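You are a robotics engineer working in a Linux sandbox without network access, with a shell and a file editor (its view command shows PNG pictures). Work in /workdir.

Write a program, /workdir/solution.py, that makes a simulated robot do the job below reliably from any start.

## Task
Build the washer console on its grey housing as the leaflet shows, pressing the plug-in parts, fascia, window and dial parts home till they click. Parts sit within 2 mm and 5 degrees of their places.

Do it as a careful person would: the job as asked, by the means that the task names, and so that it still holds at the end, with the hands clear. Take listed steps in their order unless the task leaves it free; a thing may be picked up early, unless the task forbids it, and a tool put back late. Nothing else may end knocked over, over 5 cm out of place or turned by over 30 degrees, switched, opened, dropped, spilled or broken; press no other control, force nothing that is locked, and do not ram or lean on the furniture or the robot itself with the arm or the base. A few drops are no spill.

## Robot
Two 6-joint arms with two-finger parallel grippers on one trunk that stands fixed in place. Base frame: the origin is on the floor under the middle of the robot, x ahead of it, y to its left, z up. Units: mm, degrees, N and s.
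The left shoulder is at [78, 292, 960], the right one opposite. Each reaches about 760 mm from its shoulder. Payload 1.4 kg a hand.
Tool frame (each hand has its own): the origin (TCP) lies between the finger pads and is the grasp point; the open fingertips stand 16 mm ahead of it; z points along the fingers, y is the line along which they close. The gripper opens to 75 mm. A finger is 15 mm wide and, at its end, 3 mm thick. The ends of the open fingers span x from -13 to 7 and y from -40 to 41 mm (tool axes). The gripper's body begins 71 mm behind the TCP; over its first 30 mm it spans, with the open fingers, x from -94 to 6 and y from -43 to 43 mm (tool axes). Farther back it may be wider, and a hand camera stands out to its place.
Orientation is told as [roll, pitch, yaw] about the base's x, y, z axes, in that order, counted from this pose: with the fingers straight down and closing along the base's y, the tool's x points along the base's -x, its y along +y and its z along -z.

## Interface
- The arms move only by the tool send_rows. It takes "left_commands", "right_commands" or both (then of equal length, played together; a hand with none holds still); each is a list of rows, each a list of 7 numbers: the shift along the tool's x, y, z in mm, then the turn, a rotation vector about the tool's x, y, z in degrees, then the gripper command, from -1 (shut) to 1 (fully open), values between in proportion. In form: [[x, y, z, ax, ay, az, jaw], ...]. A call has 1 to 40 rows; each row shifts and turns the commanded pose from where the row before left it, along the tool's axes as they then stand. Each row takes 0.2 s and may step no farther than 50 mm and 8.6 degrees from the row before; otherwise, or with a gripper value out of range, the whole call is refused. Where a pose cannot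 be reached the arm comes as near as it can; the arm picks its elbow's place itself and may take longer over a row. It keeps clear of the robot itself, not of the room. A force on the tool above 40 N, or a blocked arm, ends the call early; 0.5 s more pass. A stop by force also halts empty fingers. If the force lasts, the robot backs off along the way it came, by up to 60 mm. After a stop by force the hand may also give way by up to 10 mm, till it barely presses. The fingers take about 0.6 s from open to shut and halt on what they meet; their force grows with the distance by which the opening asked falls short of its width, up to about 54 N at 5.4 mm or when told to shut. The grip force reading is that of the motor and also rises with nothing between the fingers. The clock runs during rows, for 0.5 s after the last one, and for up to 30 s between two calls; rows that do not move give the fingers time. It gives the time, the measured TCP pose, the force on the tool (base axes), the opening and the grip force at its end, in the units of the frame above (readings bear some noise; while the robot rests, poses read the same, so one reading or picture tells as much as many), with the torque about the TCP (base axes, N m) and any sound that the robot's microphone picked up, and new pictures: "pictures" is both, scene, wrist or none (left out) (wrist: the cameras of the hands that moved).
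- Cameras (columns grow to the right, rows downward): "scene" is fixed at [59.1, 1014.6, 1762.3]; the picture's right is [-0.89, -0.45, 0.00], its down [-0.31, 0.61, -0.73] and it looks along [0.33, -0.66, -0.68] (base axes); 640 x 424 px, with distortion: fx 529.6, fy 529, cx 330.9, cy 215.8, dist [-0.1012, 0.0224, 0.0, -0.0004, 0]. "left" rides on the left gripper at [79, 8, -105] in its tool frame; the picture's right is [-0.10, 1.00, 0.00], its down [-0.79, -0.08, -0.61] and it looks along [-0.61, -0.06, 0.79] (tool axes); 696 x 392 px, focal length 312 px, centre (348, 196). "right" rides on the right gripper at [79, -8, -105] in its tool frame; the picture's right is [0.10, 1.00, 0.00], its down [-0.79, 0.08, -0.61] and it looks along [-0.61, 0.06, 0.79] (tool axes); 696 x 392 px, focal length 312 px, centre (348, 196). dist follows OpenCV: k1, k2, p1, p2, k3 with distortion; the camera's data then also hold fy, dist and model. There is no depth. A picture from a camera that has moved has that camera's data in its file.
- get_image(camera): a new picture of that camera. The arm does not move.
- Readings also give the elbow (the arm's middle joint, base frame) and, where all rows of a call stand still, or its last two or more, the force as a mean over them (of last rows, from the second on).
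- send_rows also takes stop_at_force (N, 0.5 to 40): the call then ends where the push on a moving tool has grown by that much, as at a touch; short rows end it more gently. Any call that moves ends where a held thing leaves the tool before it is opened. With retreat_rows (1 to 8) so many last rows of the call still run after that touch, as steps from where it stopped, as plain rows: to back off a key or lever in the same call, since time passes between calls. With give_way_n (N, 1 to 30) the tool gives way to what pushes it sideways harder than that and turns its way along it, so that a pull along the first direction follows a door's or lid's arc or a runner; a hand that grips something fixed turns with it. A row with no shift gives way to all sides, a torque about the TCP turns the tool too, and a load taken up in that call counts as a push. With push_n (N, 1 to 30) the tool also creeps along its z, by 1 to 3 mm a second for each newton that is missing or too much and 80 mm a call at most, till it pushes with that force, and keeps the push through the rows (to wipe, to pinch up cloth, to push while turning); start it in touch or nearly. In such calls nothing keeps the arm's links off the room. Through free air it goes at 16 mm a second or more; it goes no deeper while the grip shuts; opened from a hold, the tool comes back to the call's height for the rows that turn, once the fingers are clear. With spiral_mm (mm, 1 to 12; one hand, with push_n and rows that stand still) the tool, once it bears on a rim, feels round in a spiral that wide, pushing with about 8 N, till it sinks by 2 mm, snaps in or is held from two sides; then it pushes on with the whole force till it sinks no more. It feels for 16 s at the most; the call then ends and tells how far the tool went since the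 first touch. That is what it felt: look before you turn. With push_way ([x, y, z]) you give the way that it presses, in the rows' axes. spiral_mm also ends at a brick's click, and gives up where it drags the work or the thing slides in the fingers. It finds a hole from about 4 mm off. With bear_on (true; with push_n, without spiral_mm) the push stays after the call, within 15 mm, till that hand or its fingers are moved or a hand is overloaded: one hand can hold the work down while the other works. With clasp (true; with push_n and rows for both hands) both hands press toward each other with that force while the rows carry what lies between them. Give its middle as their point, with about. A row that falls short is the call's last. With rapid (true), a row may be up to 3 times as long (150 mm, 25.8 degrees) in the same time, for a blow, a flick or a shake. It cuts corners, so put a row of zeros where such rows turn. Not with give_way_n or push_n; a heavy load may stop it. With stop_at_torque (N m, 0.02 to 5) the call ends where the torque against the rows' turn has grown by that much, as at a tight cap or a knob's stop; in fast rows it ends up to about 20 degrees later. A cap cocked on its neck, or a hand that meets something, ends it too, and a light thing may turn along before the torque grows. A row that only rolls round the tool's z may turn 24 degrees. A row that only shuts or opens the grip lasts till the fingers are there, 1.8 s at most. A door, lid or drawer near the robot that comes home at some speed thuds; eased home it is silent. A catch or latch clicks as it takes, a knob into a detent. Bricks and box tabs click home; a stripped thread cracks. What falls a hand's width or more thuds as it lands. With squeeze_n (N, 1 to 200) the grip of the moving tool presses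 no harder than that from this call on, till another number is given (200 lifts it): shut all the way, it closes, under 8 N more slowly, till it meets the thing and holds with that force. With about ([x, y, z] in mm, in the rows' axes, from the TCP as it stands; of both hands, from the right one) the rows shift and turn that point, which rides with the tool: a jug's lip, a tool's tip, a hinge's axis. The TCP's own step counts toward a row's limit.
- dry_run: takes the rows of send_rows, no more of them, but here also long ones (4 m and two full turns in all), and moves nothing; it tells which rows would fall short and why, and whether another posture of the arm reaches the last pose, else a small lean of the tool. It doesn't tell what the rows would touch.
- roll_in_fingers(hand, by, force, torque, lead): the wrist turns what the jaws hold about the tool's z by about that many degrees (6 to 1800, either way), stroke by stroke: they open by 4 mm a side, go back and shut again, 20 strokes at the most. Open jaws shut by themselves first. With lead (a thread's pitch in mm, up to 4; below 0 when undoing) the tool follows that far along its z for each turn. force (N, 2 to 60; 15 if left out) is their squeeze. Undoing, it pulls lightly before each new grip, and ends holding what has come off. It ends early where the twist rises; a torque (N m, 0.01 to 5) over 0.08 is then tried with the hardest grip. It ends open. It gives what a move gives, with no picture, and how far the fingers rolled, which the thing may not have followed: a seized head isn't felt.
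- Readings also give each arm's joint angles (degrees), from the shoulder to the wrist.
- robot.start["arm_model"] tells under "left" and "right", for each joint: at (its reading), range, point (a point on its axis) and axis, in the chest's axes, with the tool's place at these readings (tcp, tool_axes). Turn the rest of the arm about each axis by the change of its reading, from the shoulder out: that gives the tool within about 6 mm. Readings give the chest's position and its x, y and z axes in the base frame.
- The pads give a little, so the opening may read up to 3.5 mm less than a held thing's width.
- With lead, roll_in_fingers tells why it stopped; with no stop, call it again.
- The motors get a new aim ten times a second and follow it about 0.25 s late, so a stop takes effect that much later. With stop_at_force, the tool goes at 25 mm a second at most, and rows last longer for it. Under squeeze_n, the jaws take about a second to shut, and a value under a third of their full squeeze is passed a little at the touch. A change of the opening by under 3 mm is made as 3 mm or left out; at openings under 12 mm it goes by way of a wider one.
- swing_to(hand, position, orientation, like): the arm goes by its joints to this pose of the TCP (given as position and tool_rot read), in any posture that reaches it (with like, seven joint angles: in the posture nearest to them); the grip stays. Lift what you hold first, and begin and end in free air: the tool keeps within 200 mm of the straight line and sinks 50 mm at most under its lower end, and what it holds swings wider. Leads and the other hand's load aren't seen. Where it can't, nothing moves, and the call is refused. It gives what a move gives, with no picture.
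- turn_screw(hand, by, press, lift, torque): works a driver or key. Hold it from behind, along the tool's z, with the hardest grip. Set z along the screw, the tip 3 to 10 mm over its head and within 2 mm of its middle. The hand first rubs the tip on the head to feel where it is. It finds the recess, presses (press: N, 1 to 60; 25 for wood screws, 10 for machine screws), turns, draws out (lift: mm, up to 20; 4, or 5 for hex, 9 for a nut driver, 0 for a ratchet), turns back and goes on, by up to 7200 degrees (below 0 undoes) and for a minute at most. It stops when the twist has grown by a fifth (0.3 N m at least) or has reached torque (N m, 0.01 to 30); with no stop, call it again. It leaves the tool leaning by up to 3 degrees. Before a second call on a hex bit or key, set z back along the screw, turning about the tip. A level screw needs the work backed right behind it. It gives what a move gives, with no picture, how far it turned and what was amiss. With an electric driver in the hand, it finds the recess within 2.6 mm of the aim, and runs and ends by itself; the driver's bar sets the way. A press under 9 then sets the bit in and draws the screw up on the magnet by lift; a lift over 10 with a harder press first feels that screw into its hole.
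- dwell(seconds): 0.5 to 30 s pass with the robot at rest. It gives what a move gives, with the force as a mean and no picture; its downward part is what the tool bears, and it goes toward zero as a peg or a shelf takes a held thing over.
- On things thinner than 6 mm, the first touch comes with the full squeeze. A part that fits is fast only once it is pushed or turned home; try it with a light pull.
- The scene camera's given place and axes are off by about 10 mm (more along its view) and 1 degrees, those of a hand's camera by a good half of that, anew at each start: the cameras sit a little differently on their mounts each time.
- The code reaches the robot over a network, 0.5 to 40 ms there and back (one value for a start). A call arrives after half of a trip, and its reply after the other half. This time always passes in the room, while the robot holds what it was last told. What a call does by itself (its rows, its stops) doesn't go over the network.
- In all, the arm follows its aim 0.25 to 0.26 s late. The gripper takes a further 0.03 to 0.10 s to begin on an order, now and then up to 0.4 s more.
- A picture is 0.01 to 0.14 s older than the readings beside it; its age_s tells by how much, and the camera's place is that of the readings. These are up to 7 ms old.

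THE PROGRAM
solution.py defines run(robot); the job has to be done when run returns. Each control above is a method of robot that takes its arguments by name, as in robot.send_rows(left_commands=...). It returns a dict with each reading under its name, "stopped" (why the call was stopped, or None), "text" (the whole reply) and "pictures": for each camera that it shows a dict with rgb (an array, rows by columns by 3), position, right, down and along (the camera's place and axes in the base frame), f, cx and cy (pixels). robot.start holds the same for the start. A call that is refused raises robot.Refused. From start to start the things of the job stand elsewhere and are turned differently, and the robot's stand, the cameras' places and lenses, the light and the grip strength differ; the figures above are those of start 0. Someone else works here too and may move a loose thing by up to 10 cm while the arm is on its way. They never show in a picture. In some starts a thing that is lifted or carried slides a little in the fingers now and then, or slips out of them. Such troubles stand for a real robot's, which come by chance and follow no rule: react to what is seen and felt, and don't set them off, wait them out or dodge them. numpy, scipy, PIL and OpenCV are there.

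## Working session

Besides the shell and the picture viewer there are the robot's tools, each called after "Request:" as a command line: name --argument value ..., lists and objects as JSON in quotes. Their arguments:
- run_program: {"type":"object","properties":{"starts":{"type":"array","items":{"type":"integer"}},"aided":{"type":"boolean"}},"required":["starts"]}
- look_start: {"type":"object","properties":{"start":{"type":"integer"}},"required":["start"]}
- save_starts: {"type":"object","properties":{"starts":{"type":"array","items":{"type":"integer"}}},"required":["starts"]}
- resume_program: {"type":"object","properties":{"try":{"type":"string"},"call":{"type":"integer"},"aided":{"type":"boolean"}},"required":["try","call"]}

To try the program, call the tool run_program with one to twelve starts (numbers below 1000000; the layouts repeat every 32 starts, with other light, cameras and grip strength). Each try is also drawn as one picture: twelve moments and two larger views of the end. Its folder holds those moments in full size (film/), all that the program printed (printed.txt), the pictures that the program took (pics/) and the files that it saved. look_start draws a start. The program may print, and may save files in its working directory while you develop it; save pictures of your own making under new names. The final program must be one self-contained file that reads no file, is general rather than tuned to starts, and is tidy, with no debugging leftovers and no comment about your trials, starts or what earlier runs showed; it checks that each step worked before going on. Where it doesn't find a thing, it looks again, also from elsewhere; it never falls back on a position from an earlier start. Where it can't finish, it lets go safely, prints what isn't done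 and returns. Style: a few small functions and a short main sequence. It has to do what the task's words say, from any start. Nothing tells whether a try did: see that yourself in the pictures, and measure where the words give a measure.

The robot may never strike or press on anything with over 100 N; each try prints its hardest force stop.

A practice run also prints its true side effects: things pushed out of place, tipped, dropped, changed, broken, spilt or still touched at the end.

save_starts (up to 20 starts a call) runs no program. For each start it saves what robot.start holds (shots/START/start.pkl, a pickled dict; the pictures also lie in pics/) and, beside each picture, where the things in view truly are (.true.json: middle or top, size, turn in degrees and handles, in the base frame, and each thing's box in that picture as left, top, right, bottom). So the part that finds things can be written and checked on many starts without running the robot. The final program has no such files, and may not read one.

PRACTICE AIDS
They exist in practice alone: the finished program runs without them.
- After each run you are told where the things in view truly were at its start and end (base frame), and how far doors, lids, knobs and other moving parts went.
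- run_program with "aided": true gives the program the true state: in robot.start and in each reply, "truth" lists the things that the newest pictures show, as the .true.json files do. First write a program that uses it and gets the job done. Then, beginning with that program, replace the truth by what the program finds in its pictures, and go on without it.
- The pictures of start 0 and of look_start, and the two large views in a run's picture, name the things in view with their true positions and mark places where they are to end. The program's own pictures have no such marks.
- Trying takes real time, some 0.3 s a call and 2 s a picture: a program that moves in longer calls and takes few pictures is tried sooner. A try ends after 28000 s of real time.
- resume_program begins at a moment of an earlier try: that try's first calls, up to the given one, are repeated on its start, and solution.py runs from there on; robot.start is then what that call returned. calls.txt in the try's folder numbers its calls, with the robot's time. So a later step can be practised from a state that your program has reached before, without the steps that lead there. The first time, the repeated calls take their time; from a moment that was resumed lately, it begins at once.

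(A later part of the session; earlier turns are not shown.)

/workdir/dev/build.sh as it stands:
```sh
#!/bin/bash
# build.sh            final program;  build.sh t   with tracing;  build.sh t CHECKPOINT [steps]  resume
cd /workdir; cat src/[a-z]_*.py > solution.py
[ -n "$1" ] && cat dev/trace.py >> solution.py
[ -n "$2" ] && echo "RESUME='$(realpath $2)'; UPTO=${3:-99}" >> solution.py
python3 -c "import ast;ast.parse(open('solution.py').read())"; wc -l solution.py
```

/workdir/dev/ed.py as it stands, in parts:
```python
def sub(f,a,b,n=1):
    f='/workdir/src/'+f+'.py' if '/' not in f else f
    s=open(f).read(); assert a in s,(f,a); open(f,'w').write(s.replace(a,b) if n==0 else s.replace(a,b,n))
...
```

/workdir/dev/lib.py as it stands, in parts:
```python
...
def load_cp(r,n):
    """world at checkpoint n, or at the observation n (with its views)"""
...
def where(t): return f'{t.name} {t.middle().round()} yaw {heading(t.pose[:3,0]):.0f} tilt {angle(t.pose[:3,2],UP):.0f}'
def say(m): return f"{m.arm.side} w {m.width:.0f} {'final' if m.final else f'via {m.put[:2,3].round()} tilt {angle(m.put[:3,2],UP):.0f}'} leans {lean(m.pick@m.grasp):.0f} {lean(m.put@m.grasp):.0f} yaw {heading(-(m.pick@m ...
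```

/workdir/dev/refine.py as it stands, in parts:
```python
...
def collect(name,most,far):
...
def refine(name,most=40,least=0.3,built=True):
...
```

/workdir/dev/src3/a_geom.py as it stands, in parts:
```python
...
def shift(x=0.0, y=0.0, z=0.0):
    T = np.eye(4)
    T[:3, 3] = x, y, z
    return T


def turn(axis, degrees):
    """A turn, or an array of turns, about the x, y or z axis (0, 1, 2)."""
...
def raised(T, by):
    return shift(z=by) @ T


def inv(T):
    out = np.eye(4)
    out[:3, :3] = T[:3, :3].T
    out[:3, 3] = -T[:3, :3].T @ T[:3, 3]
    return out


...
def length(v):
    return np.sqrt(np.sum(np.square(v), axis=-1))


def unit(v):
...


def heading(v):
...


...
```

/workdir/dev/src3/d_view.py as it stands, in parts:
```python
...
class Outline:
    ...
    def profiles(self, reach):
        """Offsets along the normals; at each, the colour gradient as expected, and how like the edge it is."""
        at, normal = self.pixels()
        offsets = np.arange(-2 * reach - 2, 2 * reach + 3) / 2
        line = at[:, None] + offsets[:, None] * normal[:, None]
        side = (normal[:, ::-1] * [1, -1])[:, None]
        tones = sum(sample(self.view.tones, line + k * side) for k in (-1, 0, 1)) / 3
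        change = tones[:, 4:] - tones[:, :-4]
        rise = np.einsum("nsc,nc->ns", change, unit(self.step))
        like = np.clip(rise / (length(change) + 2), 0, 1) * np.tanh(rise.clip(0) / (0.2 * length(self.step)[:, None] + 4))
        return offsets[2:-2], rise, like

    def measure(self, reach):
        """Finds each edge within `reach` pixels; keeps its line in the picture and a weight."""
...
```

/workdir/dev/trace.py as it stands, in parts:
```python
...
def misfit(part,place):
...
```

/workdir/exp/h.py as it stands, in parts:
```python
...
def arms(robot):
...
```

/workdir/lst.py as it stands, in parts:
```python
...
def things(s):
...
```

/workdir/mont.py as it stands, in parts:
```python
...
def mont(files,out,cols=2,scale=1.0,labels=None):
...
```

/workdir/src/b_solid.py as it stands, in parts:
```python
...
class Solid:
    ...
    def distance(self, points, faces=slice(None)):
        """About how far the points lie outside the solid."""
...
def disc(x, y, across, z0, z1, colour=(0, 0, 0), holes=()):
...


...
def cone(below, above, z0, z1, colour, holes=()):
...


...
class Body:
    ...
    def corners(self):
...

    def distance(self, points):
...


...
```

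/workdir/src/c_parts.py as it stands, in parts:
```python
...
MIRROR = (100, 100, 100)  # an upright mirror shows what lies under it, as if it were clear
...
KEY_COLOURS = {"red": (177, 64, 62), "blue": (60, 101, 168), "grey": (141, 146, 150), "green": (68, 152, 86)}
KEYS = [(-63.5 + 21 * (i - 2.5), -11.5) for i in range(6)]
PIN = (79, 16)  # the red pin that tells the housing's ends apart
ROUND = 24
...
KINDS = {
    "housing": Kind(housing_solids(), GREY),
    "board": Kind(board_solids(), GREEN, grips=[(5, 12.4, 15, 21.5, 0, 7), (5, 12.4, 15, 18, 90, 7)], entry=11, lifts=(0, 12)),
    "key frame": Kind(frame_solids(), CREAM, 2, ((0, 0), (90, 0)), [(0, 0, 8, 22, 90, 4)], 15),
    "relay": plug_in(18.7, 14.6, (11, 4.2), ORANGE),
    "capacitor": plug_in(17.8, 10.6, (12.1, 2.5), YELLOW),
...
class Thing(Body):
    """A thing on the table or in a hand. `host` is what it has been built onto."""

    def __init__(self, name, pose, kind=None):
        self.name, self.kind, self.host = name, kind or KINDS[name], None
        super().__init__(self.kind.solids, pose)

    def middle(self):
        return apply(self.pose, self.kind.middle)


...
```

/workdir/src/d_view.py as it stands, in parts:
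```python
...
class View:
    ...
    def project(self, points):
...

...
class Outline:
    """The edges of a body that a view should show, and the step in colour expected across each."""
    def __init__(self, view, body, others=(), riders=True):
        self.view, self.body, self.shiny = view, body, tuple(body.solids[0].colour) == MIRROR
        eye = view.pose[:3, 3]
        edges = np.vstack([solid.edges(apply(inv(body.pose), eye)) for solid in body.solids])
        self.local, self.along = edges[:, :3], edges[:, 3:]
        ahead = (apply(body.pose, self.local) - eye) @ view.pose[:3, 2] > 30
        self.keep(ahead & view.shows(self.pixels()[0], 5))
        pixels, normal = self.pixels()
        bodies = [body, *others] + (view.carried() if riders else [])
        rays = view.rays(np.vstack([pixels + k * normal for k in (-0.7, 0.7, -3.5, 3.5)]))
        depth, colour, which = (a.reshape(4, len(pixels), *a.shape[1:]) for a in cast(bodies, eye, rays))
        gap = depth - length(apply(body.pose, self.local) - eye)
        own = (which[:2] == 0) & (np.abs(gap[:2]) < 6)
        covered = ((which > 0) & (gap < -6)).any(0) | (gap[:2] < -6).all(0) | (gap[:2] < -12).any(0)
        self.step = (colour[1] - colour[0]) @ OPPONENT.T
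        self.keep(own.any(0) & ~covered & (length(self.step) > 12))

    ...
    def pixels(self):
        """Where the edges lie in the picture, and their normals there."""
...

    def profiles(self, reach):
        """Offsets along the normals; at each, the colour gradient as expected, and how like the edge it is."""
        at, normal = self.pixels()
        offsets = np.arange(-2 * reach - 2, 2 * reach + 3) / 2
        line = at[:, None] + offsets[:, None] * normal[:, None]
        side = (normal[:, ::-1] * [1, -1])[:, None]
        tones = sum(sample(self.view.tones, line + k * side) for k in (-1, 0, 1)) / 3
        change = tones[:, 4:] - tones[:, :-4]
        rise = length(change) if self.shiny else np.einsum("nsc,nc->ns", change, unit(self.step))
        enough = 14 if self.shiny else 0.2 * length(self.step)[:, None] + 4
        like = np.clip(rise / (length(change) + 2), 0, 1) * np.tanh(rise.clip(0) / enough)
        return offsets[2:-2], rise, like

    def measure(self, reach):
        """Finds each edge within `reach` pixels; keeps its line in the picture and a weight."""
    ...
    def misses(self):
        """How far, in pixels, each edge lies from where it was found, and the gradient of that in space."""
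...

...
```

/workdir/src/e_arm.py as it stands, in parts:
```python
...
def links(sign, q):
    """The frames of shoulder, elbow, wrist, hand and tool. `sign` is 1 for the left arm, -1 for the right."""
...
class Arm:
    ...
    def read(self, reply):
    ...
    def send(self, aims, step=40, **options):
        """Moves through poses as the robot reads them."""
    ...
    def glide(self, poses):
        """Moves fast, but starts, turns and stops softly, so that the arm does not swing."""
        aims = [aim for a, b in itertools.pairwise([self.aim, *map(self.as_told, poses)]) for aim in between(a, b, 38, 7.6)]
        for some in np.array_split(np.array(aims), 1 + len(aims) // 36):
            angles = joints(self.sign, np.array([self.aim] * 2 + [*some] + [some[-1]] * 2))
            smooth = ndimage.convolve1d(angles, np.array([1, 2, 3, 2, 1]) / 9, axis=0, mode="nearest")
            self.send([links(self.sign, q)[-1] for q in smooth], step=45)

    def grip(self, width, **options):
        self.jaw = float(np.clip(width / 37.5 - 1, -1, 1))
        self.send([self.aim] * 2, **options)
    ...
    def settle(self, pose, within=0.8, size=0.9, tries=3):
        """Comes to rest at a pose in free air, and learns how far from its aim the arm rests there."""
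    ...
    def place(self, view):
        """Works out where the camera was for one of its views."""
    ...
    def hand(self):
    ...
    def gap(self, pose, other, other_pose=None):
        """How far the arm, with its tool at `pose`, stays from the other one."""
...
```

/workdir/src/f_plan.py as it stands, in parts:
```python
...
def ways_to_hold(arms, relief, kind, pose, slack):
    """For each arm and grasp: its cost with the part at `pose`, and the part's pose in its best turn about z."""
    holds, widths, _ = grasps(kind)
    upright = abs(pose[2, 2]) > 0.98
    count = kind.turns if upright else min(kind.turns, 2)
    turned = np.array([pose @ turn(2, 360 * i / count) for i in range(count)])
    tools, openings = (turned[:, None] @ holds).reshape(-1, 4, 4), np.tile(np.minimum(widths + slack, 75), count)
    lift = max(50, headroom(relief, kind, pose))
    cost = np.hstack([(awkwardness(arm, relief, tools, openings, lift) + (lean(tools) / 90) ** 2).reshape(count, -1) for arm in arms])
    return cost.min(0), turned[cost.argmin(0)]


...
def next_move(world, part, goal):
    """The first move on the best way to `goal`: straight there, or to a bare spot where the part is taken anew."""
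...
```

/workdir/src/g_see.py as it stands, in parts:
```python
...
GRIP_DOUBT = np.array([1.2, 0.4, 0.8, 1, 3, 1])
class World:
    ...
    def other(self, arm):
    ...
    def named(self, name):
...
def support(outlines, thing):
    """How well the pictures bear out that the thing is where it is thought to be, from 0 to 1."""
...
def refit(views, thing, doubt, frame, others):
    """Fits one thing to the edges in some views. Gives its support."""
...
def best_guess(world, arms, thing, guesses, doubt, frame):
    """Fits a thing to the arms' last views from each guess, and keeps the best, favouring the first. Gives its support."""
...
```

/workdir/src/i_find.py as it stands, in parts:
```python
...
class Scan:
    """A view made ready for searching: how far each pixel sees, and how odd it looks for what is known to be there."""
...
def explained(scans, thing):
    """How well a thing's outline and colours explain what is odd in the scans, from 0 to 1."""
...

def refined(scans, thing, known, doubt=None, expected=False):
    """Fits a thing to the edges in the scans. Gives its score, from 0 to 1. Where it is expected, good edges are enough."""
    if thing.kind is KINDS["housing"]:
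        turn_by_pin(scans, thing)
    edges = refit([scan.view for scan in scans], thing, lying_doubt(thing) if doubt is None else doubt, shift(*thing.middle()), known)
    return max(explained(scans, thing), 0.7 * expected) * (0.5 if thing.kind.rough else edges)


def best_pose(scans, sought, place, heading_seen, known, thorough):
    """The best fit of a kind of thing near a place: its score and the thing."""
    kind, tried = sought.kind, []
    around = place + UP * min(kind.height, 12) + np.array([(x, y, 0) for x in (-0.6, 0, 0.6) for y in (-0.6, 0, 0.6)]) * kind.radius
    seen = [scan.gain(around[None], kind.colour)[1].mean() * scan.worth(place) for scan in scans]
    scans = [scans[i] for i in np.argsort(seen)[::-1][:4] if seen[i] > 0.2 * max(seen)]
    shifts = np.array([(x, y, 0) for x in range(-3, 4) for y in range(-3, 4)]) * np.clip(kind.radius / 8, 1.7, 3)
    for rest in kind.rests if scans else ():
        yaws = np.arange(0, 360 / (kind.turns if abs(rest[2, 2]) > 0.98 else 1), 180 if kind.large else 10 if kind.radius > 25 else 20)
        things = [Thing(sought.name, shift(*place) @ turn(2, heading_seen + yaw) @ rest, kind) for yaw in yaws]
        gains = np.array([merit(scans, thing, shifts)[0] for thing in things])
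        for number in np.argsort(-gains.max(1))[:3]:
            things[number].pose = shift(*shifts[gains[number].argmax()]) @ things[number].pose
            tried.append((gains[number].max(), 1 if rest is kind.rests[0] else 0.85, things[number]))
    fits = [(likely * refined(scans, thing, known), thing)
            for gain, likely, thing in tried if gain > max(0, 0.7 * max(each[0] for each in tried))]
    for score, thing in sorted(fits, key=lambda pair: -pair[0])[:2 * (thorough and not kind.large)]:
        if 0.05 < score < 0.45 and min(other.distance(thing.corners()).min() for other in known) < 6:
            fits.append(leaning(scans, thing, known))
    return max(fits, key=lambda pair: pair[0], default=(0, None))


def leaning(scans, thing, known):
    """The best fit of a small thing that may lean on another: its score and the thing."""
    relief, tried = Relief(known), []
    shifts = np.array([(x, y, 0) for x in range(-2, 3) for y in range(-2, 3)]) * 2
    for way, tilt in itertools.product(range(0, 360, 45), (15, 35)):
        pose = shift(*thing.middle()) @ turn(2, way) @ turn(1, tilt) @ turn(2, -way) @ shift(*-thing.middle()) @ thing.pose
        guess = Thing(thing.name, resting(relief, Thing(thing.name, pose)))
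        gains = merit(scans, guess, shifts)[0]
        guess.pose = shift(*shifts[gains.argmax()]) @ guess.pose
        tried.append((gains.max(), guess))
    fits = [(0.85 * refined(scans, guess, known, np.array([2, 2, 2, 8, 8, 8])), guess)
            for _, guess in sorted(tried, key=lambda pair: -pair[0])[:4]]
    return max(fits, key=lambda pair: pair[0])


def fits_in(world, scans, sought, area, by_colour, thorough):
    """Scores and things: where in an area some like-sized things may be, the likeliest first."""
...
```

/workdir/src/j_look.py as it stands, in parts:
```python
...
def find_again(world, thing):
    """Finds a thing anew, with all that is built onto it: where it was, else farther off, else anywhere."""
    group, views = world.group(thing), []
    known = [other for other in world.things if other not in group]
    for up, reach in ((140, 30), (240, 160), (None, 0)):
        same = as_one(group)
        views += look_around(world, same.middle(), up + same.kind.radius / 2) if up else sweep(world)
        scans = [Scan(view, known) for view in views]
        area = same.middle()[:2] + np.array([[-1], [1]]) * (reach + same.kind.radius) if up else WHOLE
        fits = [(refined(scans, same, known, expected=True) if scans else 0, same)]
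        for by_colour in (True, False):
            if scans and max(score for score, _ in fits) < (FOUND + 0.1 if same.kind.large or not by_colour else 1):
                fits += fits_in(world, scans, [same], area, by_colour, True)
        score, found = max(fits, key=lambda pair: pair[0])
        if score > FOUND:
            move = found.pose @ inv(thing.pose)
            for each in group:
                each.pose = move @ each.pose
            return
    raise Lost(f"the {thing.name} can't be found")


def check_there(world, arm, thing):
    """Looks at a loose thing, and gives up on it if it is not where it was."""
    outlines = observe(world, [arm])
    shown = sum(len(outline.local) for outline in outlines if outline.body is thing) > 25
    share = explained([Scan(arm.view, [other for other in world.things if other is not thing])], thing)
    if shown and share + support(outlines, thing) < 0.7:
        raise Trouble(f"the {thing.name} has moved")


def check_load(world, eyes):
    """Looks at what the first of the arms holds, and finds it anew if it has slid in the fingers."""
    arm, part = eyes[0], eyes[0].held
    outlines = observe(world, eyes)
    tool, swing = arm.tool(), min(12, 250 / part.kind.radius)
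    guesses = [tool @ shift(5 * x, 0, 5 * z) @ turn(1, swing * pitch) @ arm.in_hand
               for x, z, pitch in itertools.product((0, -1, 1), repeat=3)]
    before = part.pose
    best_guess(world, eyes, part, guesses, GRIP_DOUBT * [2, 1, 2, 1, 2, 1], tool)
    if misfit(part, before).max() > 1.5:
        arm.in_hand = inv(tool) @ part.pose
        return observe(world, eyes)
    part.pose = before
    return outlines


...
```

```bash
cd /workdir; grep -E "glide|#|DONE|MOVE" runs/047_start105/log.txt | awk '$1<660' | cut -c1-120; for r in 104 106 107; do echo $r; grep -E "glide|blocked" runs/047_start$r/log.txt | cut -c1-100; done
```

```text
  82 MOVE board left w 22 final leans 5 5
 117 CHECKPOINT DONE board cpu 112 real 309 mem 623
 137 MOVE key frame left w 26 via [380. 498.] tilt 0 leans 40 40
 175 MOVE key frame left w 22 final leans 0 0
 214 CHECKPOINT DONE key frame cpu 141 real 420 mem 623
 224 MOVE relay left w 19 final leans 36 55
 242 MOVE relay left w 19 final leans 35 55
 260    #  stopped in row 11 (left hand): the held thing left the tool; the commanded pose is now the measured one
 274 MOVE relay left w 19 via [ 308. -152.] tilt 90 leans 15 15
 311 MOVE relay right w 19 final leans 35 55
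 349    # snap stopped in row 3 (right hand): the arm was blocked; the commanded pose is now the measured one
 353 CHECKPOINT DONE relay cpu 184 real 589 mem 623
 355       glide r [13.1 -4.3 -7.1] [-0.1 -0.2  0.4]
 365 MOVE relay left w 19 via [560. 212.] tilt 90 leans 20 20
 403 MOVE relay left w 19 final leans 35 55
 423       glide r [ -0.1   1.2 -12.2] [-0.8 -0.2 -0.4]
 446       glide r [11.6 -3.  -6.5] [-0.3 -0.6 -0.6]
 449    # snap 
 453 CHECKPOINT DONE relay cpu 212 real 748 mem 623
 462 MOVE capacitor right w 18 via [ 385. -352.] tilt 90 leans 15 15
 500 MOVE capacitor right w 18 final leans 35 55
 536    # snap stopped in row 3 (right hand): the arm was blocked; the commanded pose is now the measured one
 540 CHECKPOINT DONE capacitor cpu 236 real 893 mem 623
 542       glide r [13.3 -2.4 -4.5] [ 0.5 -0.2  0.3]
 551 MOVE buzzer left w 14 final leans 30 30
 582       glide r [13.  -2.  -4.4] [-0.3  0.5  0. ]
 585    # snap 
 589 CHECKPOINT DONE buzzer cpu 247 real 969 mem 623
 599 MOVE display left w 50 via [257. 451.] tilt 22 leans 28 27
 635 MOVE display left w 24 final leans 22 0
 655       glide r [ -4.9   0.8 -32.8] [ 2.3  0.3 -0.3]
104
106
107
```

```bash
cd /workdir; export OMP_NUM_THREADS=1; cat dev/ed.py; cat > /tmp/z.py <<'E'
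exec(open('/workdir/dev/lib.py').read())
run='047_start104'
V=[load_cp(run,n).view for n in (1088,1091,1094)]
w=load_cp(run,1094); b=w.named('board')[0]; place=b.pose@shift(*KEYS[4],4)
t=min(w.named('grey key'),key=lambda t:length(t.pose[:3,3]-place[:3,3])); known=[x for x in w.things if x is not t]
scans=[Scan(v,known) for v in V]
p0=t.pose.copy()
print(where(t)); print('expected',refined(scans,t,known,expected=True),where(t)); t.pose=p0
t0=time.time(); s,g=leaning(scans,t,known); print(s,where(g),time.time()-t0, explained(scans,g))
area=t.middle()[:2]+np.array([[-1],[1]])*(30+t.kind.radius)
for bc in (True,False):
    print([(round(s,2),g and where(g)) for s,g in fits_in(w,scans,[t],area,bc,True)])
# pivot about the foot
out=[]
for way,tilt in itertools.product(range(0,360,45),(12,25)):
    g=Thing(t.name,raised(p0,0)@turn(2,way)@turn(1,tilt)); s=refined(scans,g,known,np.array([2,2,2,8,8,8]),True); out.append((round(s,2),where(g),round(explained(scans,g),2)))
print(*sorted(out)[::-1][:5],sep='\n')
E
python3 /tmp/z.py
```

```text
def sub(f,a,b,n=1):
    f='/workdir/src/'+f+'.py' if '/' not in f else f
    s=open(f).read(); assert a in s,(f,a); open(f,'w').write(s.replace(a,b) if n==0 else s.replace(a,b,n))
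def cut(f,a,b,new):
    """replace from the start of a up to (not including) b"""
    f='/workdir/src/'+f+'.py' if '/' not in f else f
    s=open(f).read(); i=s.index(a); j=len(s) if b is None else s.index(b,i+1); open(f,'w').write(s[:i]+new+s[j:])
grey key [384.  80. 773.] yaw 151 tilt 2
expected 0.11558061348502745 grey key [384.  80. 773.] yaw 151 tilt 2
0.11114481011362815 grey key [383.  79. 772.] yaw 151 tilt 31 0.8244907855987549 0.29403604629793895
[(0, None), (0, None), (0, None)]
[(0, None), (0, None), (0, None), (0, None)]
(0.28, 'grey key [383.  79. 772.] yaw -167 tilt 31', np.float64(0.3))
(0.28, 'grey key [383.  79. 772.] yaw -119 tilt 30', np.float64(0.3))
(0.27, 'grey key [383.  78. 772.] yaw -119 tilt 29', np.float64(0.3))
(0.11, 'grey key [387.  86. 771.] yaw 61 tilt 21', 0.0)
(0.11, 'grey key [381.  79. 774.] yaw -164 tilt 24', 0.0)
```

```bash
cd /workdir; export OMP_NUM_THREADS=1; cat dev/refine.py; cat >> /tmp/z.py <<'E'
t.pose=p0; s,g=leaning(scans,t,known)
ims=[]
def show(v,g,known):
    p=g.middle(); far=length(p-v.pose[:3,3]); h=int(25*312/far); s=400/(2*h); x,y=v.project(p).astype(int)
    M=np.array([[s,0,(h-x)*s],[0,s,(h-y)*s]]); im=cv2.warpAffine((255*(v.rgb.clip(0,255)/255)**.7).astype(np.uint8)[:,:,::-1].copy(),M,(400,400),flags=cv2.INTER_CUBIC)
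    o=Outline(v,g,known); o.measure(2); m=o.misses()[0]
    for q,wt,e in zip(o.pixels()[0],o.weight,m): cv2.circle(im,tuple((M@np.r_[q,1]*8).astype(int)),14,(0,255,0) if wt>.2 and abs(e)<.8 else (255,0,0) if abs(e)<.8 and wt>0 else (0,0,255),-1,cv2.LINE_AA,3)
    ims.append(im)
for v in V: show(v,g,known)
for n in (974,982,999,1005,1054,1060,1064,1009,1044):
    try:
        w=load_cp(run,n); v=w.view; g=min([x for x in w.named('grey key') if not x.host],key=lambda t:length(t.middle()-v.pose[:3,3])); show(v,g,[x for x in w.things if x is not g])
    except Exception as e: print(n,e)
mont(ims,'/workdir/v/a.png',4,1,['']*len(ims))
E
python3 /tmp/z.py | tail -2
```

```text
# refine.py NAME [max views]: per-face corrections of a model from the recorded observations
import sys; exec(open('/workdir/dev/lib.py').read())
def prims(solids):
    for s in solids:
        yield s
        yield from prims(s.holes)
def own_edges(s,eye):
    h,s.holes=s.holes,(); e=s.edges(eye); s.holes=h; return e
def collect(name,most,far):
    out=[]
    for d in sorted(glob.glob('/workdir/runs/0[3-9]*')):
        if d.split('/')[-1]<'037': continue
        for f in sorted(glob.glob(d+'/my/*.pkl')):
            st=pickle.load(open(f,'rb'))
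            for i,(side,pic,pose,width) in enumerate(st['views']):
                for k,(n,p,h) in enumerate(st['things']):
                    if n==name:
                        loc=apply(inv(pose)@p,KINDS[n].middle)
                        if 60<loc[2] and length(loc)<far and abs(loc[0]/loc[2])<.95 and abs(loc[1]/loc[2])<.5:
                            out.append((d.split('/')[-1],int(f[-8:-4]),side,k,unit(apply(inv(p),pose[:3,3])-KINDS[n].middle),any(a['held']==k for a in st['arms']),h is not None))
    rng=np.random.default_rng(0); rng.shuffle(out); chosen=[]
    for th in (0.35,0.2,0.1,0.03):
        for o in out:
            if len(chosen)<most and all(length(o[4]-c[4])>th or o[5]!=c[5] for c in chosen): chosen.append(o)
    return chosen
def refine(name,most=40,least=0.3,built=True):
    kind=KINDS[name]; P=list(prims(kind.solids)); n=6*len(P); H=np.eye(n)/1.0**2; g=np.zeros(n); sups=[]
    for run,call,side,k,_,held,hosted in collect(name,most,170+kind.radius):
        if hosted and not built: continue
        w=load_cp(run,call); v=w.arms[side=='right'].view; t=w.things[k]; others=[b for b in w.things if b is not t and not b.kind.rough]
        start=t.pose.copy(); s=refit([v],t,np.r_[.7,.7,.7,np.full(3,30/kind.radius)],shift(*t.middle()),others)
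        if s<least: continue
        sups.append(s); o=Outline(v,t,others); o.measure(3); miss,pts,grad=o.misses(); eye=apply(inv(t.pose),v.pose[:3,3]); gl=grad@t.pose[:3,:3]; J=np.zeros((len(miss),n))
        for i,p in enumerate(P):
            E=own_edges(p,eye); on=(length(o.local[:,None]-E[:,:3])<1e-6).any(1); L=o.local[on]; lo,hi=p.corners.min(0),p.corners.max(0)
            if p.disc:
                rad=unit(L[:,:2]-p.disc[:2]); J[on,6*i:6*i+2]=gl[on,:2]; J[on,6*i+2]=np.sum(gl[on,:2]*rad,1)/2
                J[on,6*i+4]=gl[on,2]*(abs(L[:,2]-lo[2])<1e-6); J[on,6*i+5]=gl[on,2]*(abs(L[:,2]-hi[2])<1e-6)
            else:
                for a in range(3): J[on,6*i+2*a]=gl[on,a]*(abs(L[:,a]-lo[a])<1e-6); J[on,6*i+2*a+1]=gl[on,a]*(abs(L[:,a]-hi[a])<1e-6)
        Jp=np.c_[grad,np.radians(np.cross(pts-t.middle(),grad))]; W=o.weight/(1+(miss/2.5)**2)**2/1.2**2
        A=Jp.T@(Jp*W[:,None])+np.diag(np.r_[[.6]*3,[30/kind.radius]*3]**-2.); B=J.T@(Jp*W[:,None])
        H+=J.T@(J*W[:,None])-B@np.linalg.solve(A,B.T); g+=J.T@(W*miss)-B@np.linalg.solve(A,Jp.T@(W*miss))
    d=-np.linalg.solve(H,g).reshape(-1,6); sd=np.sqrt(1/np.diag(H)).reshape(-1,6)
    print(name,len(sups),'views, support',np.round(np.mean(sups),3))
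    for p,e,s in zip(P,d,sd):
        lo,hi=p.corners.min(0),p.corners.max(0); f=lambda a,b,c:f'{a:7.1f}{b:+5.1f}' if c<.33 else f'{a:7.1f}  .  '
        if s.min()<.33: print('  disc' if p.disc else '  box ',*([f(p.disc[0],e[0],s[0]),f(p.disc[1],e[1],s[1]),'|',f(2*p.disc[2],e[2],s[2])] if p.disc else [f(lo[0],e[0],s[0]),f(hi[0],e[1],s[1]),'|',f(lo[1],e[2],s[2]),f(hi[1],e[3],s[3])]),'|',f(lo[2],e[4],s[4]),f(hi[2],e[5],s[5]))
if __name__=='__main__':
    for name in sys.argv[1:]: refine(name)
(0.11, 'grey key [387.  86. 771.] yaw 61 tilt 21', 0.0)
(0.11, 'grey key [381.  79. 774.] yaw -164 tilt 24', 0.0)
```

View /workdir/v/a.png

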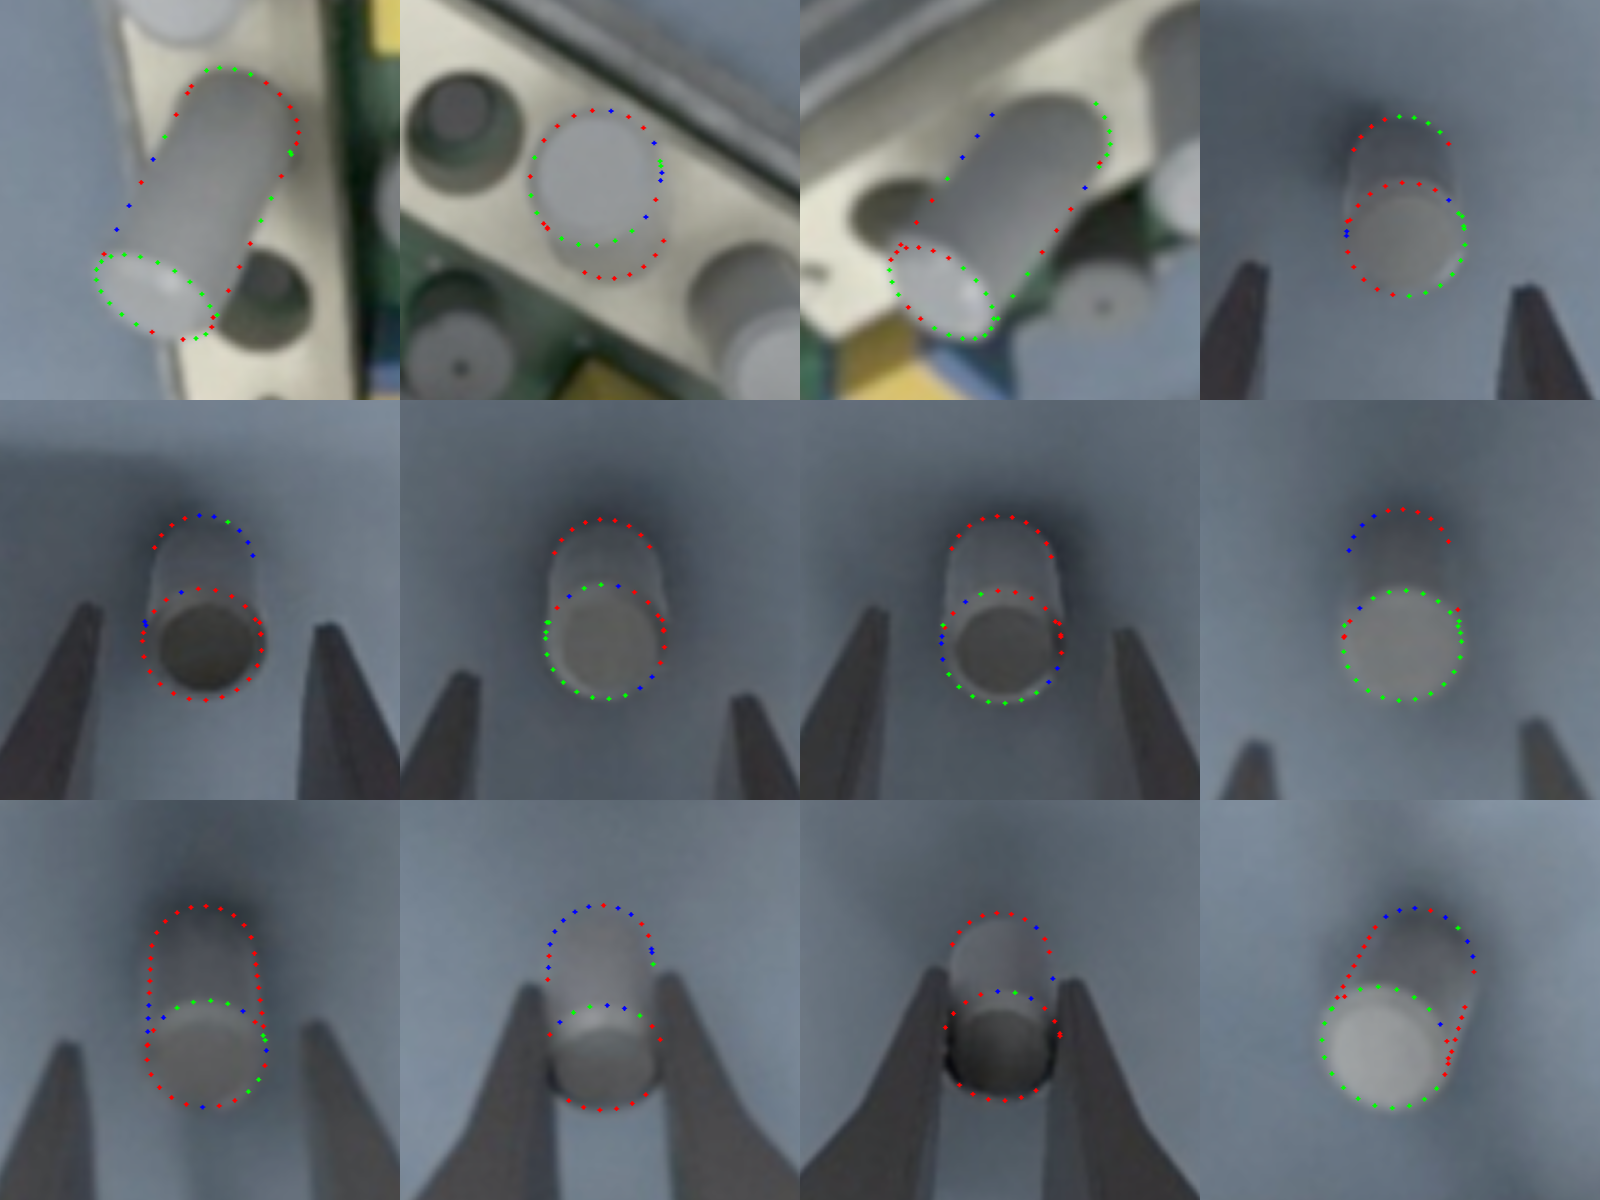

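```bash
cd /workdir; export OMP_NUM_THREADS=1; cat > dev/keyvar.py <<'E'
__name__='x'; exec(open('/workdir/dev/refine.py').read())
src=open('/workdir/src/d_view.py').read()
def variant(relax,shiny,enough=14):
    s=src
    if relax: s=s.replace("(np.abs(gap[:2]) < 6)","(np.abs(gap[:2] + 3) < 9)")
    if shiny: s=s.replace("tuple(body.solids[0].colour) == MIRROR","tuple(body.solids[0].colour) in (MIRROR,KEY_COLOURS['grey'])").replace("enough = 14",f"enough = {enough}")
    exec(s,globals())
name=sys.argv[1]; col=KEY_COLOURS[name.split()[0]]
C=collect(name,60,260); D=[]
for run,call,side,k,_,held,hosted in C:
    w=load_cp(run,call); v=w.arms[side=='right'].view; t=w.things[k]; D.append((v,t,t.pose.copy(),[b for b in w.things if b is not t and not b.kind.rough],held,hosted))
def test(lab,solids):
    R=[]
    for v,t,p,oth,held,hosted in D:
        t.solids=solids; t.pose=p.copy(); d=np.r_[1,1,.5,2,2,2]; s=refit([v],t,d,shift(*t.middle()),oth); mv=length(t.pose[:3,3]-p[:3,3]); n=len(Outline(v,t,oth).local)
        t.pose=shift(6,7)@p; f=refit([v],t,d,shift(*t.middle()),oth); t.pose=p
        R.append((s,f,mv,n,held,hosted))
    R=np.array(R); 
    print(lab,*[f"{l} n={m.sum()} true {R[m,0].mean():.2f} (p10 {np.percentile(R[m,0],10):.2f}) false {R[m,1].mean():.2f} (p90 {np.percentile(R[m,1],90):.2f}) pts {R[m,3].mean():.0f}" for l,m in (('loose',(R[:,4]==0)&(R[:,5]==0)),('held',R[:,4]==1),('built',R[:,5]==1)) if m.any()],sep=' | ')
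plain=[disc(0,0,13.5,0,28.4,col)]
cham=[disc(0,0,13.7,0,27.6,col),cone(13.7,11.6,27.6,28.8,col)]
two=[disc(0,0,13.7,0,27.8,col),disc(0,0,11.8,27.8,28.8,col)]
for r,sh,en in ((0,0,14),(1,0,14),(1,1,14),(1,1,8)):
    if sh and 'grey' not in name: continue
    variant(r,sh,en)
    for l,s in (('plain',plain),('cham',cham)): test(f'{r}{sh} {en} {l}',s)
E
time python3 dev/keyvar.py "grey key"; python3 dev/keyvar.py "red key"
```

```text
00 14 plain | loose n=35 true 0.51 (p10 0.27) false 0.07 (p90 0.17) pts 40 | held n=8 true 0.22 (p10 0.11) false 0.05 (p90 0.10) pts 41 | built n=17 true 0.41 (p10 0.11) false 0.09 (p90 0.17) pts 23
00 14 cham | loose n=35 true 0.46 (p10 0.19) false 0.12 (p90 0.28) pts 115 | held n=8 true 0.19 (p10 0.06) false 0.10 (p90 0.22) pts 108 | built n=17 true 0.45 (p10 0.17) false 0.14 (p90 0.24) pts 98
10 14 plain | loose n=35 true 0.50 (p10 0.27) false 0.07 (p90 0.17) pts 42 | held n=8 true 0.22 (p10 0.11) false 0.05 (p90 0.10) pts 41 | built n=17 true 0.40 (p10 0.11) false 0.09 (p90 0.16) pts 26
10 14 cham | loose n=35 true 0.45 (p10 0.19) false 0.11 (p90 0.28) pts 117 | held n=8 true 0.19 (p10 0.06) false 0.10 (p90 0.22) pts 108 | built n=17 true 0.44 (p10 0.17) false 0.14 (p90 0.24) pts 100
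11 14 plain | loose n=35 true 0.58 (p10 0.38) false 0.14 (p90 0.29) pts 42 | held n=8 true 0.46 (p10 0.29) false 0.15 (p90 0.22) pts 41 | built n=17 true 0.50 (p10 0.30) false 0.23 (p90 0.34) pts 26
11 14 cham | loose n=35 true 0.56 (p10 0.32) false 0.17 (p90 0.36) pts 117 | held n=8 true 0.36 (p10 0.13) false 0.19 (p90 0.33) pts 107 | built n=17 true 0.52 (p10 0.32) false 0.28 (p90 0.39) pts 99
11 8 plain | loose n=35 true 0.63 (p10 0.48) false 0.18 (p90 0.32) pts 42 | held n=8 true 0.50 (p10 0.32) false 0.21 (p90 0.31) pts 41 | built n=17 true 0.53 (p10 0.33) false 0.28 (p90 0.39) pts 26
11 8 cham | loose n=35 true 0.60 (p10 0.38) false 0.21 (p90 0.34) pts 117 | held n=8 true 0.41 (p10 0.17) false 0.25 (p90 0.36) pts 107 | built n=17 true 0.55 (p10 0.35) false 0.32 (p90 0.41) pts 99
00 14 plain | loose n=25 true 0.63 (p10 0.54) false 0.02 (p90 0.05) pts 41 | held n=8 true 0.39 (p10 0.31) false 0.07 (p90 0.18) pts 44 | built n=27 true 0.42 (p10 0.00) false 0.05 (p90 0.14) pts 21
00 14 cham | loose n=25 true 0.58 (p10 0.49) false 0.03 (p90 0.09) pts 120 | held n=8 true 0.25 (p10 0.17) false 0.05 (p90 0.13) pts 116 | built n=27 true 0.42 (p10 0.00) false 0.09 (p90 0.18) pts 81
10 14 plain | loose n=25 true 0.62 (p10 0.53) false 0.02 (p90 0.05) pts 43 | held n=8 true 0.39 (p10 0.31) false 0.07 (p90 0.18) pts 45 | built n=27 true 0.41 (p10 0.00) false 0.05 (p90 0.14) pts 22
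10 14 cham | loose n=25 true 0.58 (p10 0.49) false 0.03 (p90 0.09) pts 121 | held n=8 true 0.25 (p10 0.17) false 0.05 (p90 0.13) pts 117 | built n=27 true 0.42 (p10 0.00) false 0.09 (p90 0.19) pts 82
real	0m18.413s
user	0m17.387s
sys	0m0.600s
```

```bash
cd /workdir; export OMP_NUM_THREADS=1; cat > /tmp/e.py <<'E'
exec(open('/workdir/dev/ed.py').read())
sub('e_arm','''            self.send([links(self.sign, q)[-1] for q in smooth], step=45)
''','''            self.send([links(self.sign, q)[-1] for q in smooth], step=45)
        if length((self.told - self.aim)[:3, 3]) > 12:
            self.settle(poses[-1], within=4)
''')
sub('c_parts','''PIN = (79''','''GLOSS = {MIRROR: 1, KEY_COLOURS["grey"]: 0.65}  # how much an edge counts whose colours are not as expected
PIN = (79''')
sub('d_view','''self.view, self.body, self.shiny = view, body, tuple(body.solids[0].colour) == MIRROR''','''self.view, self.body, self.gloss = view, body, GLOSS.get(tuple(body.solids[0].colour), 0)''')
sub('d_view','''        rise = length(change) if self.shiny else np.einsum("nsc,nc->ns", change, unit(self.step))
        enough = 14 if self.shiny else 0.2 * length(self.step)[:, None] + 4
''','''        rise = np.einsum("nsc,nc->ns", change, unit(self.step))
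        enough = 14 * self.gloss or 0.2 * length(self.step)[:, None] + 4
        if self.gloss:
            rise = np.maximum(rise, self.gloss * length(change))
''')
sub('j_look','''    before = part.pose
    best_guess(world, eyes, part, guesses, GRIP_DOUBT * [2, 1, 2, 1, 2, 1], tool)
    if misfit(part, before).max() > 1.5:
''','''    before, shown = part.pose, arm.view.project(part.corners())
    best_guess(world, eyes, part, guesses, GRIP_DOUBT * [2, 1, 2, 1, 2, 1], tool)
    if misfit(part, before).max() > 1.5 and length(arm.view.project(part.corners()) - shown).max() > 3:
''')
sub('j_look','''    if shown and share + support(outlines, thing) < 0.7:
''','''    if shown and share + support(outlines, thing) < 0.7 * 0.8 ** thing.alarms:
        thing.alarms += 1
''')
sub('j_look','''        fits = [(refined(scans, same, known, expected=True) if scans else 0, same)]
''','''        fits = [(refined(scans, same, known, expected=True) if scans else 0, same)]
        if scans and not same.kind.large and may_lean(fits[0][0], same, known):
            fits.append(leaning(scans, same, known))
''')
sub('j_look','''            move = found.pose @ inv(thing.pose)
''','''            move = found.pose @ inv(thing.pose)
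            thing.alarms *= length(found.pose[:3, 3] - thing.pose[:3, 3]) < 3
''')
sub('i_find','''        if 0.05 < score < 0.45 and min(other.distance(thing.corners()).min() for other in known) < 6:
            fits.append(leaning(scans, thing, known))
    return max(fits, key=lambda pair: pair[0], default=(0, None))

''','''        if score > 0.05 and may_lean(score, thing, known):
            fits.append(leaning(scans, thing, known))
    return max(fits, key=lambda pair: pair[0], default=(0, None))


def may_lean(score, thing, known):
    return score < 0.45 and min(other.distance(thing.corners()).min() for other in known) < 6

''')
sub('c_parts','''    """A thing on the table or in a hand. `host` is what it has been built onto."""

    def __init__(self, name, pose, kind=None):
        self.name, self.kind, self.host = name, kind or KINDS[name], None
''','''    """A thing on the table or in a hand. `host` is what it has been built onto.

    `alarms` counts how often it seemed to have moved, and then was found at the same place.
    """

    def __init__(self, name, pose, kind=None):
        self.name, self.kind, self.host, self.alarms = name, kind or KINDS[name], None, 0
''')
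sub('f_plan','''    upright = abs(pose[2, 2]) > 0.98
    count = kind.turns if upright else min(kind.turns, 2)
''','''    count = kind.turns if abs(pose[2, 2]) > 0.8 else min(kind.turns, 2)
    if count < kind.turns:
        pose = pose @ turn(2, heading((pose[2, 1], -pose[2, 0])))
''')
E
python3 /tmp/e.py; cat > dev/keyvar2.py <<'E'
s=open('/workdir/dev/keyvar.py').read(); exec(s[:s.index('for r,sh,en')])
for g in (0,.5,.65,.8):
    GLOSS[col]=g; test(g,plain)
E
python3 dev/keyvar2.py "grey key"; cat > /tmp/z.py <<'E'
exec(open('/workdir/dev/lib.py').read())
run='047_start104'
V=[load_cp(run,n).view for n in (1088,1091,1094)]
w=load_cp(run,1094); b=w.named('board')[0]; place=b.pose@shift(*KEYS[4],4)
t=min(w.named('grey key'),key=lambda t:length(t.pose[:3,3]-place[:3,3])); known=[x for x in w.things if x is not t]
scans=[Scan(v,known) for v in V]
p0=t.pose.copy()
print(where(t)); print('expected',refined(scans,t,known,expected=True),where(t))
t0=time.time(); s,g=leaning(scans,t,known); print(s,where(g),time.time()-t0, explained(scans,g))
for sc in scans: print(explained([sc],g),Outline(sc.view,g,known).support())
t.pose=g.pose
print(say(next_move(w,t,place)))
E
python3 /tmp/z.py
```

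```text
0 | loose n=35 true 0.51 (p10 0.27) false 0.07 (p90 0.17) pts 40 | held n=8 true 0.22 (p10 0.11) false 0.05 (p90 0.10) pts 41 | built n=17 true 0.41 (p10 0.11) false 0.09 (p90 0.17) pts 23
0.5 | loose n=35 true 0.58 (p10 0.42) false 0.12 (p90 0.24) pts 40 | held n=8 true 0.36 (p10 0.23) false 0.11 (p90 0.19) pts 41 | built n=17 true 0.50 (p10 0.27) false 0.17 (p90 0.25) pts 23
0.65 | loose n=35 true 0.57 (p10 0.40) false 0.11 (p90 0.25) pts 40 | held n=8 true 0.37 (p10 0.24) false 0.12 (p90 0.20) pts 41 | built n=17 true 0.50 (p10 0.27) false 0.18 (p90 0.26) pts 24
0.8 | loose n=35 true 0.56 (p10 0.40) false 0.12 (p90 0.26) pts 40 | held n=8 true 0.40 (p10 0.25) false 0.13 (p90 0.21) pts 41 | built n=17 true 0.50 (p10 0.27) false 0.20 (p90 0.34) pts 24
grey key [384.  80. 773.] yaw 151 tilt 2
expected 0.16754480546031364 grey key [384.  80. 773.] yaw 151 tilt 2
0.1355639482687155 grey key [383.  79. 772.] yaw 152 tilt 32 0.6696703433990479 0.2812118548349465
0.29040831760658026 0.5899984156896371
0.2144539291379244 0.4644417362589351
0.3141821292686259 0.6588660537246
left w 14 final leans 22 10 yaw 47
```

```bash
cd /workdir; export OMP_NUM_THREADS=1; cat > /tmp/e.py <<'E'
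exec(open('/workdir/dev/ed.py').read())
sub('c_parts','KEY_COLOURS["grey"]: 0.65','KEY_COLOURS["grey"]: 0.6')
sub('i_find','''def refined(scans, thing, known, doubt=None, expected=False):
    """Fits a thing to the edges in the scans. Gives its score, from 0 to 1. Where it is expected, good edges are enough."""''','''def refined(scans, thing, known, doubt=None, expected=0):
    """Fits a thing to the edges in the scans. Gives its score, from 0 to 1. Where it is expected, its colours count less."""''')
sub('i_find','max(explained(scans, thing), 0.7 * expected)','max(explained(scans, thing), expected)')
sub('i_find','def leaning(scans, thing, known):','def leaning(scans, thing, known, expected=0):')
sub('i_find','np.array([2, 2, 2, 8, 8, 8])), guess)','np.array([2, 2, 2, 8, 8, 8]), expected), guess)')
sub('j_look','expected=True','expected=0.7')
sub('j_look','leaning(scans, same, known))','leaning(scans, same, known, expected=0.6))')
E
python3 /tmp/e.py; dev/build.sh t
```

```text
2146 solution.py
```

Request:
run_program --starts '[108,109,110,111]'

```text
start 108: the program ran to its end; ended at 3363 s after 1511 calls; force stops 0; side effects: none; picture: runs/050_start108/film.png
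truly, at the start (base frame, mm): console housing middle [446.0, 59.0, 749.0], turned -86.0 degrees; circuit board middle [249.0, -174.0, 751.0], turned 91.0 degrees; key frame middle [685.0, 357.0, 746.0], turned 122.0 degrees; red push key middle [613.0, 230.0, 755.0], turned -96.0 degrees; blue push key middle [314.0, 2.0, 755.0], turned -99.0 degrees; grey push key middle [604.0, 332.0, 755.0], turned 92.0 degrees; grey push key middle [605.0, -121.0, 755.0], turned 150.0 degrees; grey push key middle [253.0, 132.0, 755.0], turned -37.0 degrees; green push key middle [355.0, 250.0, 755.0], turned 93.0 degrees; light ring middle [328.0, -206.0, 751.0], turned 38.0 degrees; console fascia middle [543.0, 46.0, 756.0], turned -90.0 degrees; relay middle [663.0, 246.0, 747.0], turned -158.0 degrees; relay middle [298.0, 157.0, 747.0], turned 109.0 degrees; film capacitor middle [271.0, 95.0, 745.0], turned -83.0 degrees; buzzer middle [634.0, 137.0, 748.0], turned -67.0 degrees; time display middle [354.0, 399.0, 746.0], turned 3.0 degrees
truly, at the end (base frame, mm): console housing middle [457.0, 59.0, 749.0], turned -85.0 degrees; circuit board middle [457.0, 60.0, 759.0], turned -85.0 degrees; red push key middle [436.0, 175.0, 768.0], turned -121.0 degrees; blue push key middle [438.0, 153.0, 768.0], turned 101.0 degrees; grey push key middle [441.0, 112.0, 768.0], turned 22.0 degrees; grey push key middle [443.0, 91.0, 768.0], turned -155.0 degrees; grey push key middle [440.0, 133.0, 768.0], turned -150.0 degrees; green push key middle [445.0, 70.0, 768.0], turned -117.0 degrees; light ring middle [466.0, -50.0, 761.0], turned 87.0 degrees; console fascia middle [457.0, 59.0, 761.0], turned -85.0 degrees; time display middle [461.0, 14.0, 764.0], turned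 -86.0 degrees; display window middle [460.0, 14.0, 779.0], turned 95.0 degrees; dial bezel middle [466.0, -50.0, 779.0], turned 37.0 degrees; programme grip middle [466.0, -50.0, 794.0], turned 4.0 degrees; centre cap middle [466.0, -50.0, 805.0], turned 58.0 degrees; plug-in parts holder middle [470.0, 312.0, 746.0], turned -90.0 degrees
cpu 533 real 2545 mem 641; 196 the key frame is not in the fingers; 612 stopped in row 2 (left hand): the arm was blocked; the commanded pose is now the measured one; 1330 the window lies in its seat but has not clicked; poke window True

start 109: the program ran to its end; ended at 2717 s after 1230 calls; force stops 0; side effects: none; picture: runs/050_start109/film.png
truly, at the start (base frame, mm): console housing middle [390.0, 22.0, 749.0], turned -92.0 degrees; circuit board middle [287.0, 35.0, 763.0], turned -90.0 degrees; key frame middle [289.0, 290.0, 746.0], turned 85.0 degrees; red push key middle [203.0, 226.0, 755.0], turned 113.0 degrees; blue push key middle [210.0, -78.0, 755.0], turned -169.0 degrees; grey push key middle [515.0, 151.0, 755.0], turned 91.0 degrees; grey push key middle [259.0, -183.0, 755.0], turned 88.0 degrees; grey push key middle [598.0, -175.0, 755.0], turned 160.0 degrees; green push key middle [302.0, -198.0, 755.0], turned -168.0 degrees; light ring middle [593.0, -95.0, 751.0], turned -174.0 degrees; console fascia middle [474.0, -19.0, 756.0], turned -90.0 degrees; relay middle [241.0, 303.0, 747.0], turned 154.0 degrees; relay middle [594.0, 263.0, 747.0], turned 51.0 degrees; film capacitor middle [211.0, 158.0, 745.0], turned 77.0 degrees; buzzer middle [525.0, 225.0, 748.0], turned 50.0 degrees; time display middle [545.0, 341.0, 746.0], turned -109.0 degrees
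truly, at the end (base frame, mm): console housing middle [397.0, 22.0, 749.0], turned -94.0 degrees; grey push key middle [391.0, 97.0, 768.0], turned -83.0 degrees; grey push key middle [388.0, 56.0, 768.0], turned -144.0 degrees; green push key middle [387.0, 35.0, 768.0], turned 142.0 degrees; light ring middle [389.0, -86.0, 761.0], turned -134.0 degrees; console fascia middle [397.0, 22.0, 761.0], turned -94.0 degrees; time display middle [394.0, -23.0, 764.0], turned -94.0 degrees; display window middle [394.0, -23.0, 779.0], turned 85.0 degrees; dial bezel middle [389.0, -87.0, 779.0], turned 152.0 degrees; programme grip middle [390.0, -87.0, 794.0], turned -14.0 degrees; centre cap middle [390.0, -87.0, 805.0], turned -99.0 degrees; trim holder middle [420.0, -265.0, 746.0], turned -90.0 degrees; plug-in parts holder middle [420.0, 262.0, 746.0], turned -90.0 degrees
cpu 464 real 2140 mem 650; 615 the red key has moved; 1068 the bezel has slid too far in the fingers

start 110: the program ran to its end; ended at 3189 s after 1448 calls; force stops 0; side effects: none; picture: runs/050_start110/film.png
truly, at the start (base frame, mm): console housing middle [450.0, 14.0, 749.0], turned -94.0 degrees; circuit board middle [351.0, -2.0, 763.0], turned -92.0 degrees; key frame middle [584.0, 315.0, 746.0], turned -60.0 degrees; red push key middle [372.0, 299.0, 755.0], turned 162.0 degrees; blue push key middle [300.0, 178.0, 755.0], turned 172.0 degrees; grey push key middle [278.0, 32.0, 755.0], turned -155.0 degrees; grey push key middle [338.0, -349.0, 755.0], turned -163.0 degrees; grey push key middle [296.0, 83.0, 755.0], turned -140.0 degrees; green push key middle [261.0, -176.0, 755.0], turned -134.0 degrees; light ring middle [714.0, -334.0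, 751.0], turned -177.0 degrees; console fascia middle [542.0, 5.0, 756.0], turned -93.0 degrees; relay middle [636.0, -2.0, 747.0], turned 62.0 degrees; relay middle [379.0, 179.0, 747.0], turned -107.0 degrees; film capacitor middle [642.0, 186.0, 745.0], turned 72.0 degrees; buzzer middle [270.0, 130.0, 748.0], turned 21.0 degrees; time display middle [311.0, 338.0, 746.0], turned -133.0 degrees
truly, at the end (base frame, mm): circuit board middle [455.0, 11.0, 759.0], turned -93.0 degrees; red push key middle [449.0, 127.0, 768.0], turned -49.0 degrees; blue push key middle [448.0, 106.0, 768.0], turned 8.0 degrees; light ring middle [451.0, -99.0, 761.0], turned -164.0 degrees; console fascia middle [456.0, 11.0, 761.0], turned -93.0 degrees; time display middle [453.0, -35.0, 764.0], turned -93.0 degrees; display window middle [454.0, -35.0, 779.0], turned 87.0 degrees; dial bezel middle [451.0, -99.0, 779.0], turned -62.0 degrees; programme grip middle [451.0, -99.0, 794.0], turned 164.0 degrees; centre cap middle [451.0, -99.0, 805.0], turned 135.0 degrees; trim holder middle [471.0, -259.0, 746.0], turned -89.0 degrees; plug-in parts holder middle [470.0, 262.0, 746.0], turned -90.0 degrees
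cpu 526 real 2496 mem 637; 1257 the bezel does not go in; 1420 the cap lies in its seat but has not clicked; poke cap True

start 111: the program ran to its end; ended at 2358 s after 1023 calls; force stops 0; side effects: none; picture: runs/050_start111/film.png
truly, at the start (base frame, mm): console housing middle [417.0, -18.0, 749.0], turned -85.0 degrees; circuit board middle [324.0, 60.0, 762.0], turned -91.0 degrees; key frame middle [581.0, 253.0, 746.0], turned 92.0 degrees; red push key middle [231.0, 125.0, 755.0], turned -147.0 degrees; blue push key middle [257.0, -123.0, 755.0], turned -85.0 degrees; grey push key middle [209.0, 164.0, 755.0], turned 133.0 degrees; grey push key middle [208.0, -58.0, 755.0], turned 141.0 degrees; grey push key middle [241.0, -244.0, 755.0], turned -152.0 degrees; green push key middle [229.0, 199.0, 755.0], turned 174.0 degrees; light ring middle [329.0, -359.0, 751.0], turned -28.0 degrees; console fascia middle [510.0, -23.0, 756.0], turned -90.0 degrees; relay middle [519.0, 353.0, 747.0], turned 111.0 degrees; relay middle [218.0, 21.0, 747.0], turned 122.0 degrees; film capacitor middle [578.0, 147.0, 745.0], turned 178.0 degrees; buzzer middle [573.0, -124.0, 748.0], turned 138.0 degrees; time display middle [253.0, 329.0, 746.0], turned 96.0 degrees
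truly, at the end (base frame, mm): grey push key middle [209.0, 164.0, 755.0], turned 133.0 degrees; green push key middle [229.0, 199.0, 755.0], turned 174.0 degrees; console fascia middle [510.0, -23.0, 756.0], turned -90.0 degrees; display window middle [464.0, -332.0, 754.0], turned -89.0 degrees; programme grip middle [665.0, -378.0, 749.0], turned -35.0 degrees; trim holder middle [433.0, -295.0, 746.0], turned -89.0 degrees
Stopped: the grey key can't be found. Not built in: grey key, green key, fascia, window, bezel, knob, cap.
cpu 388 real 1658 mem 646;
```

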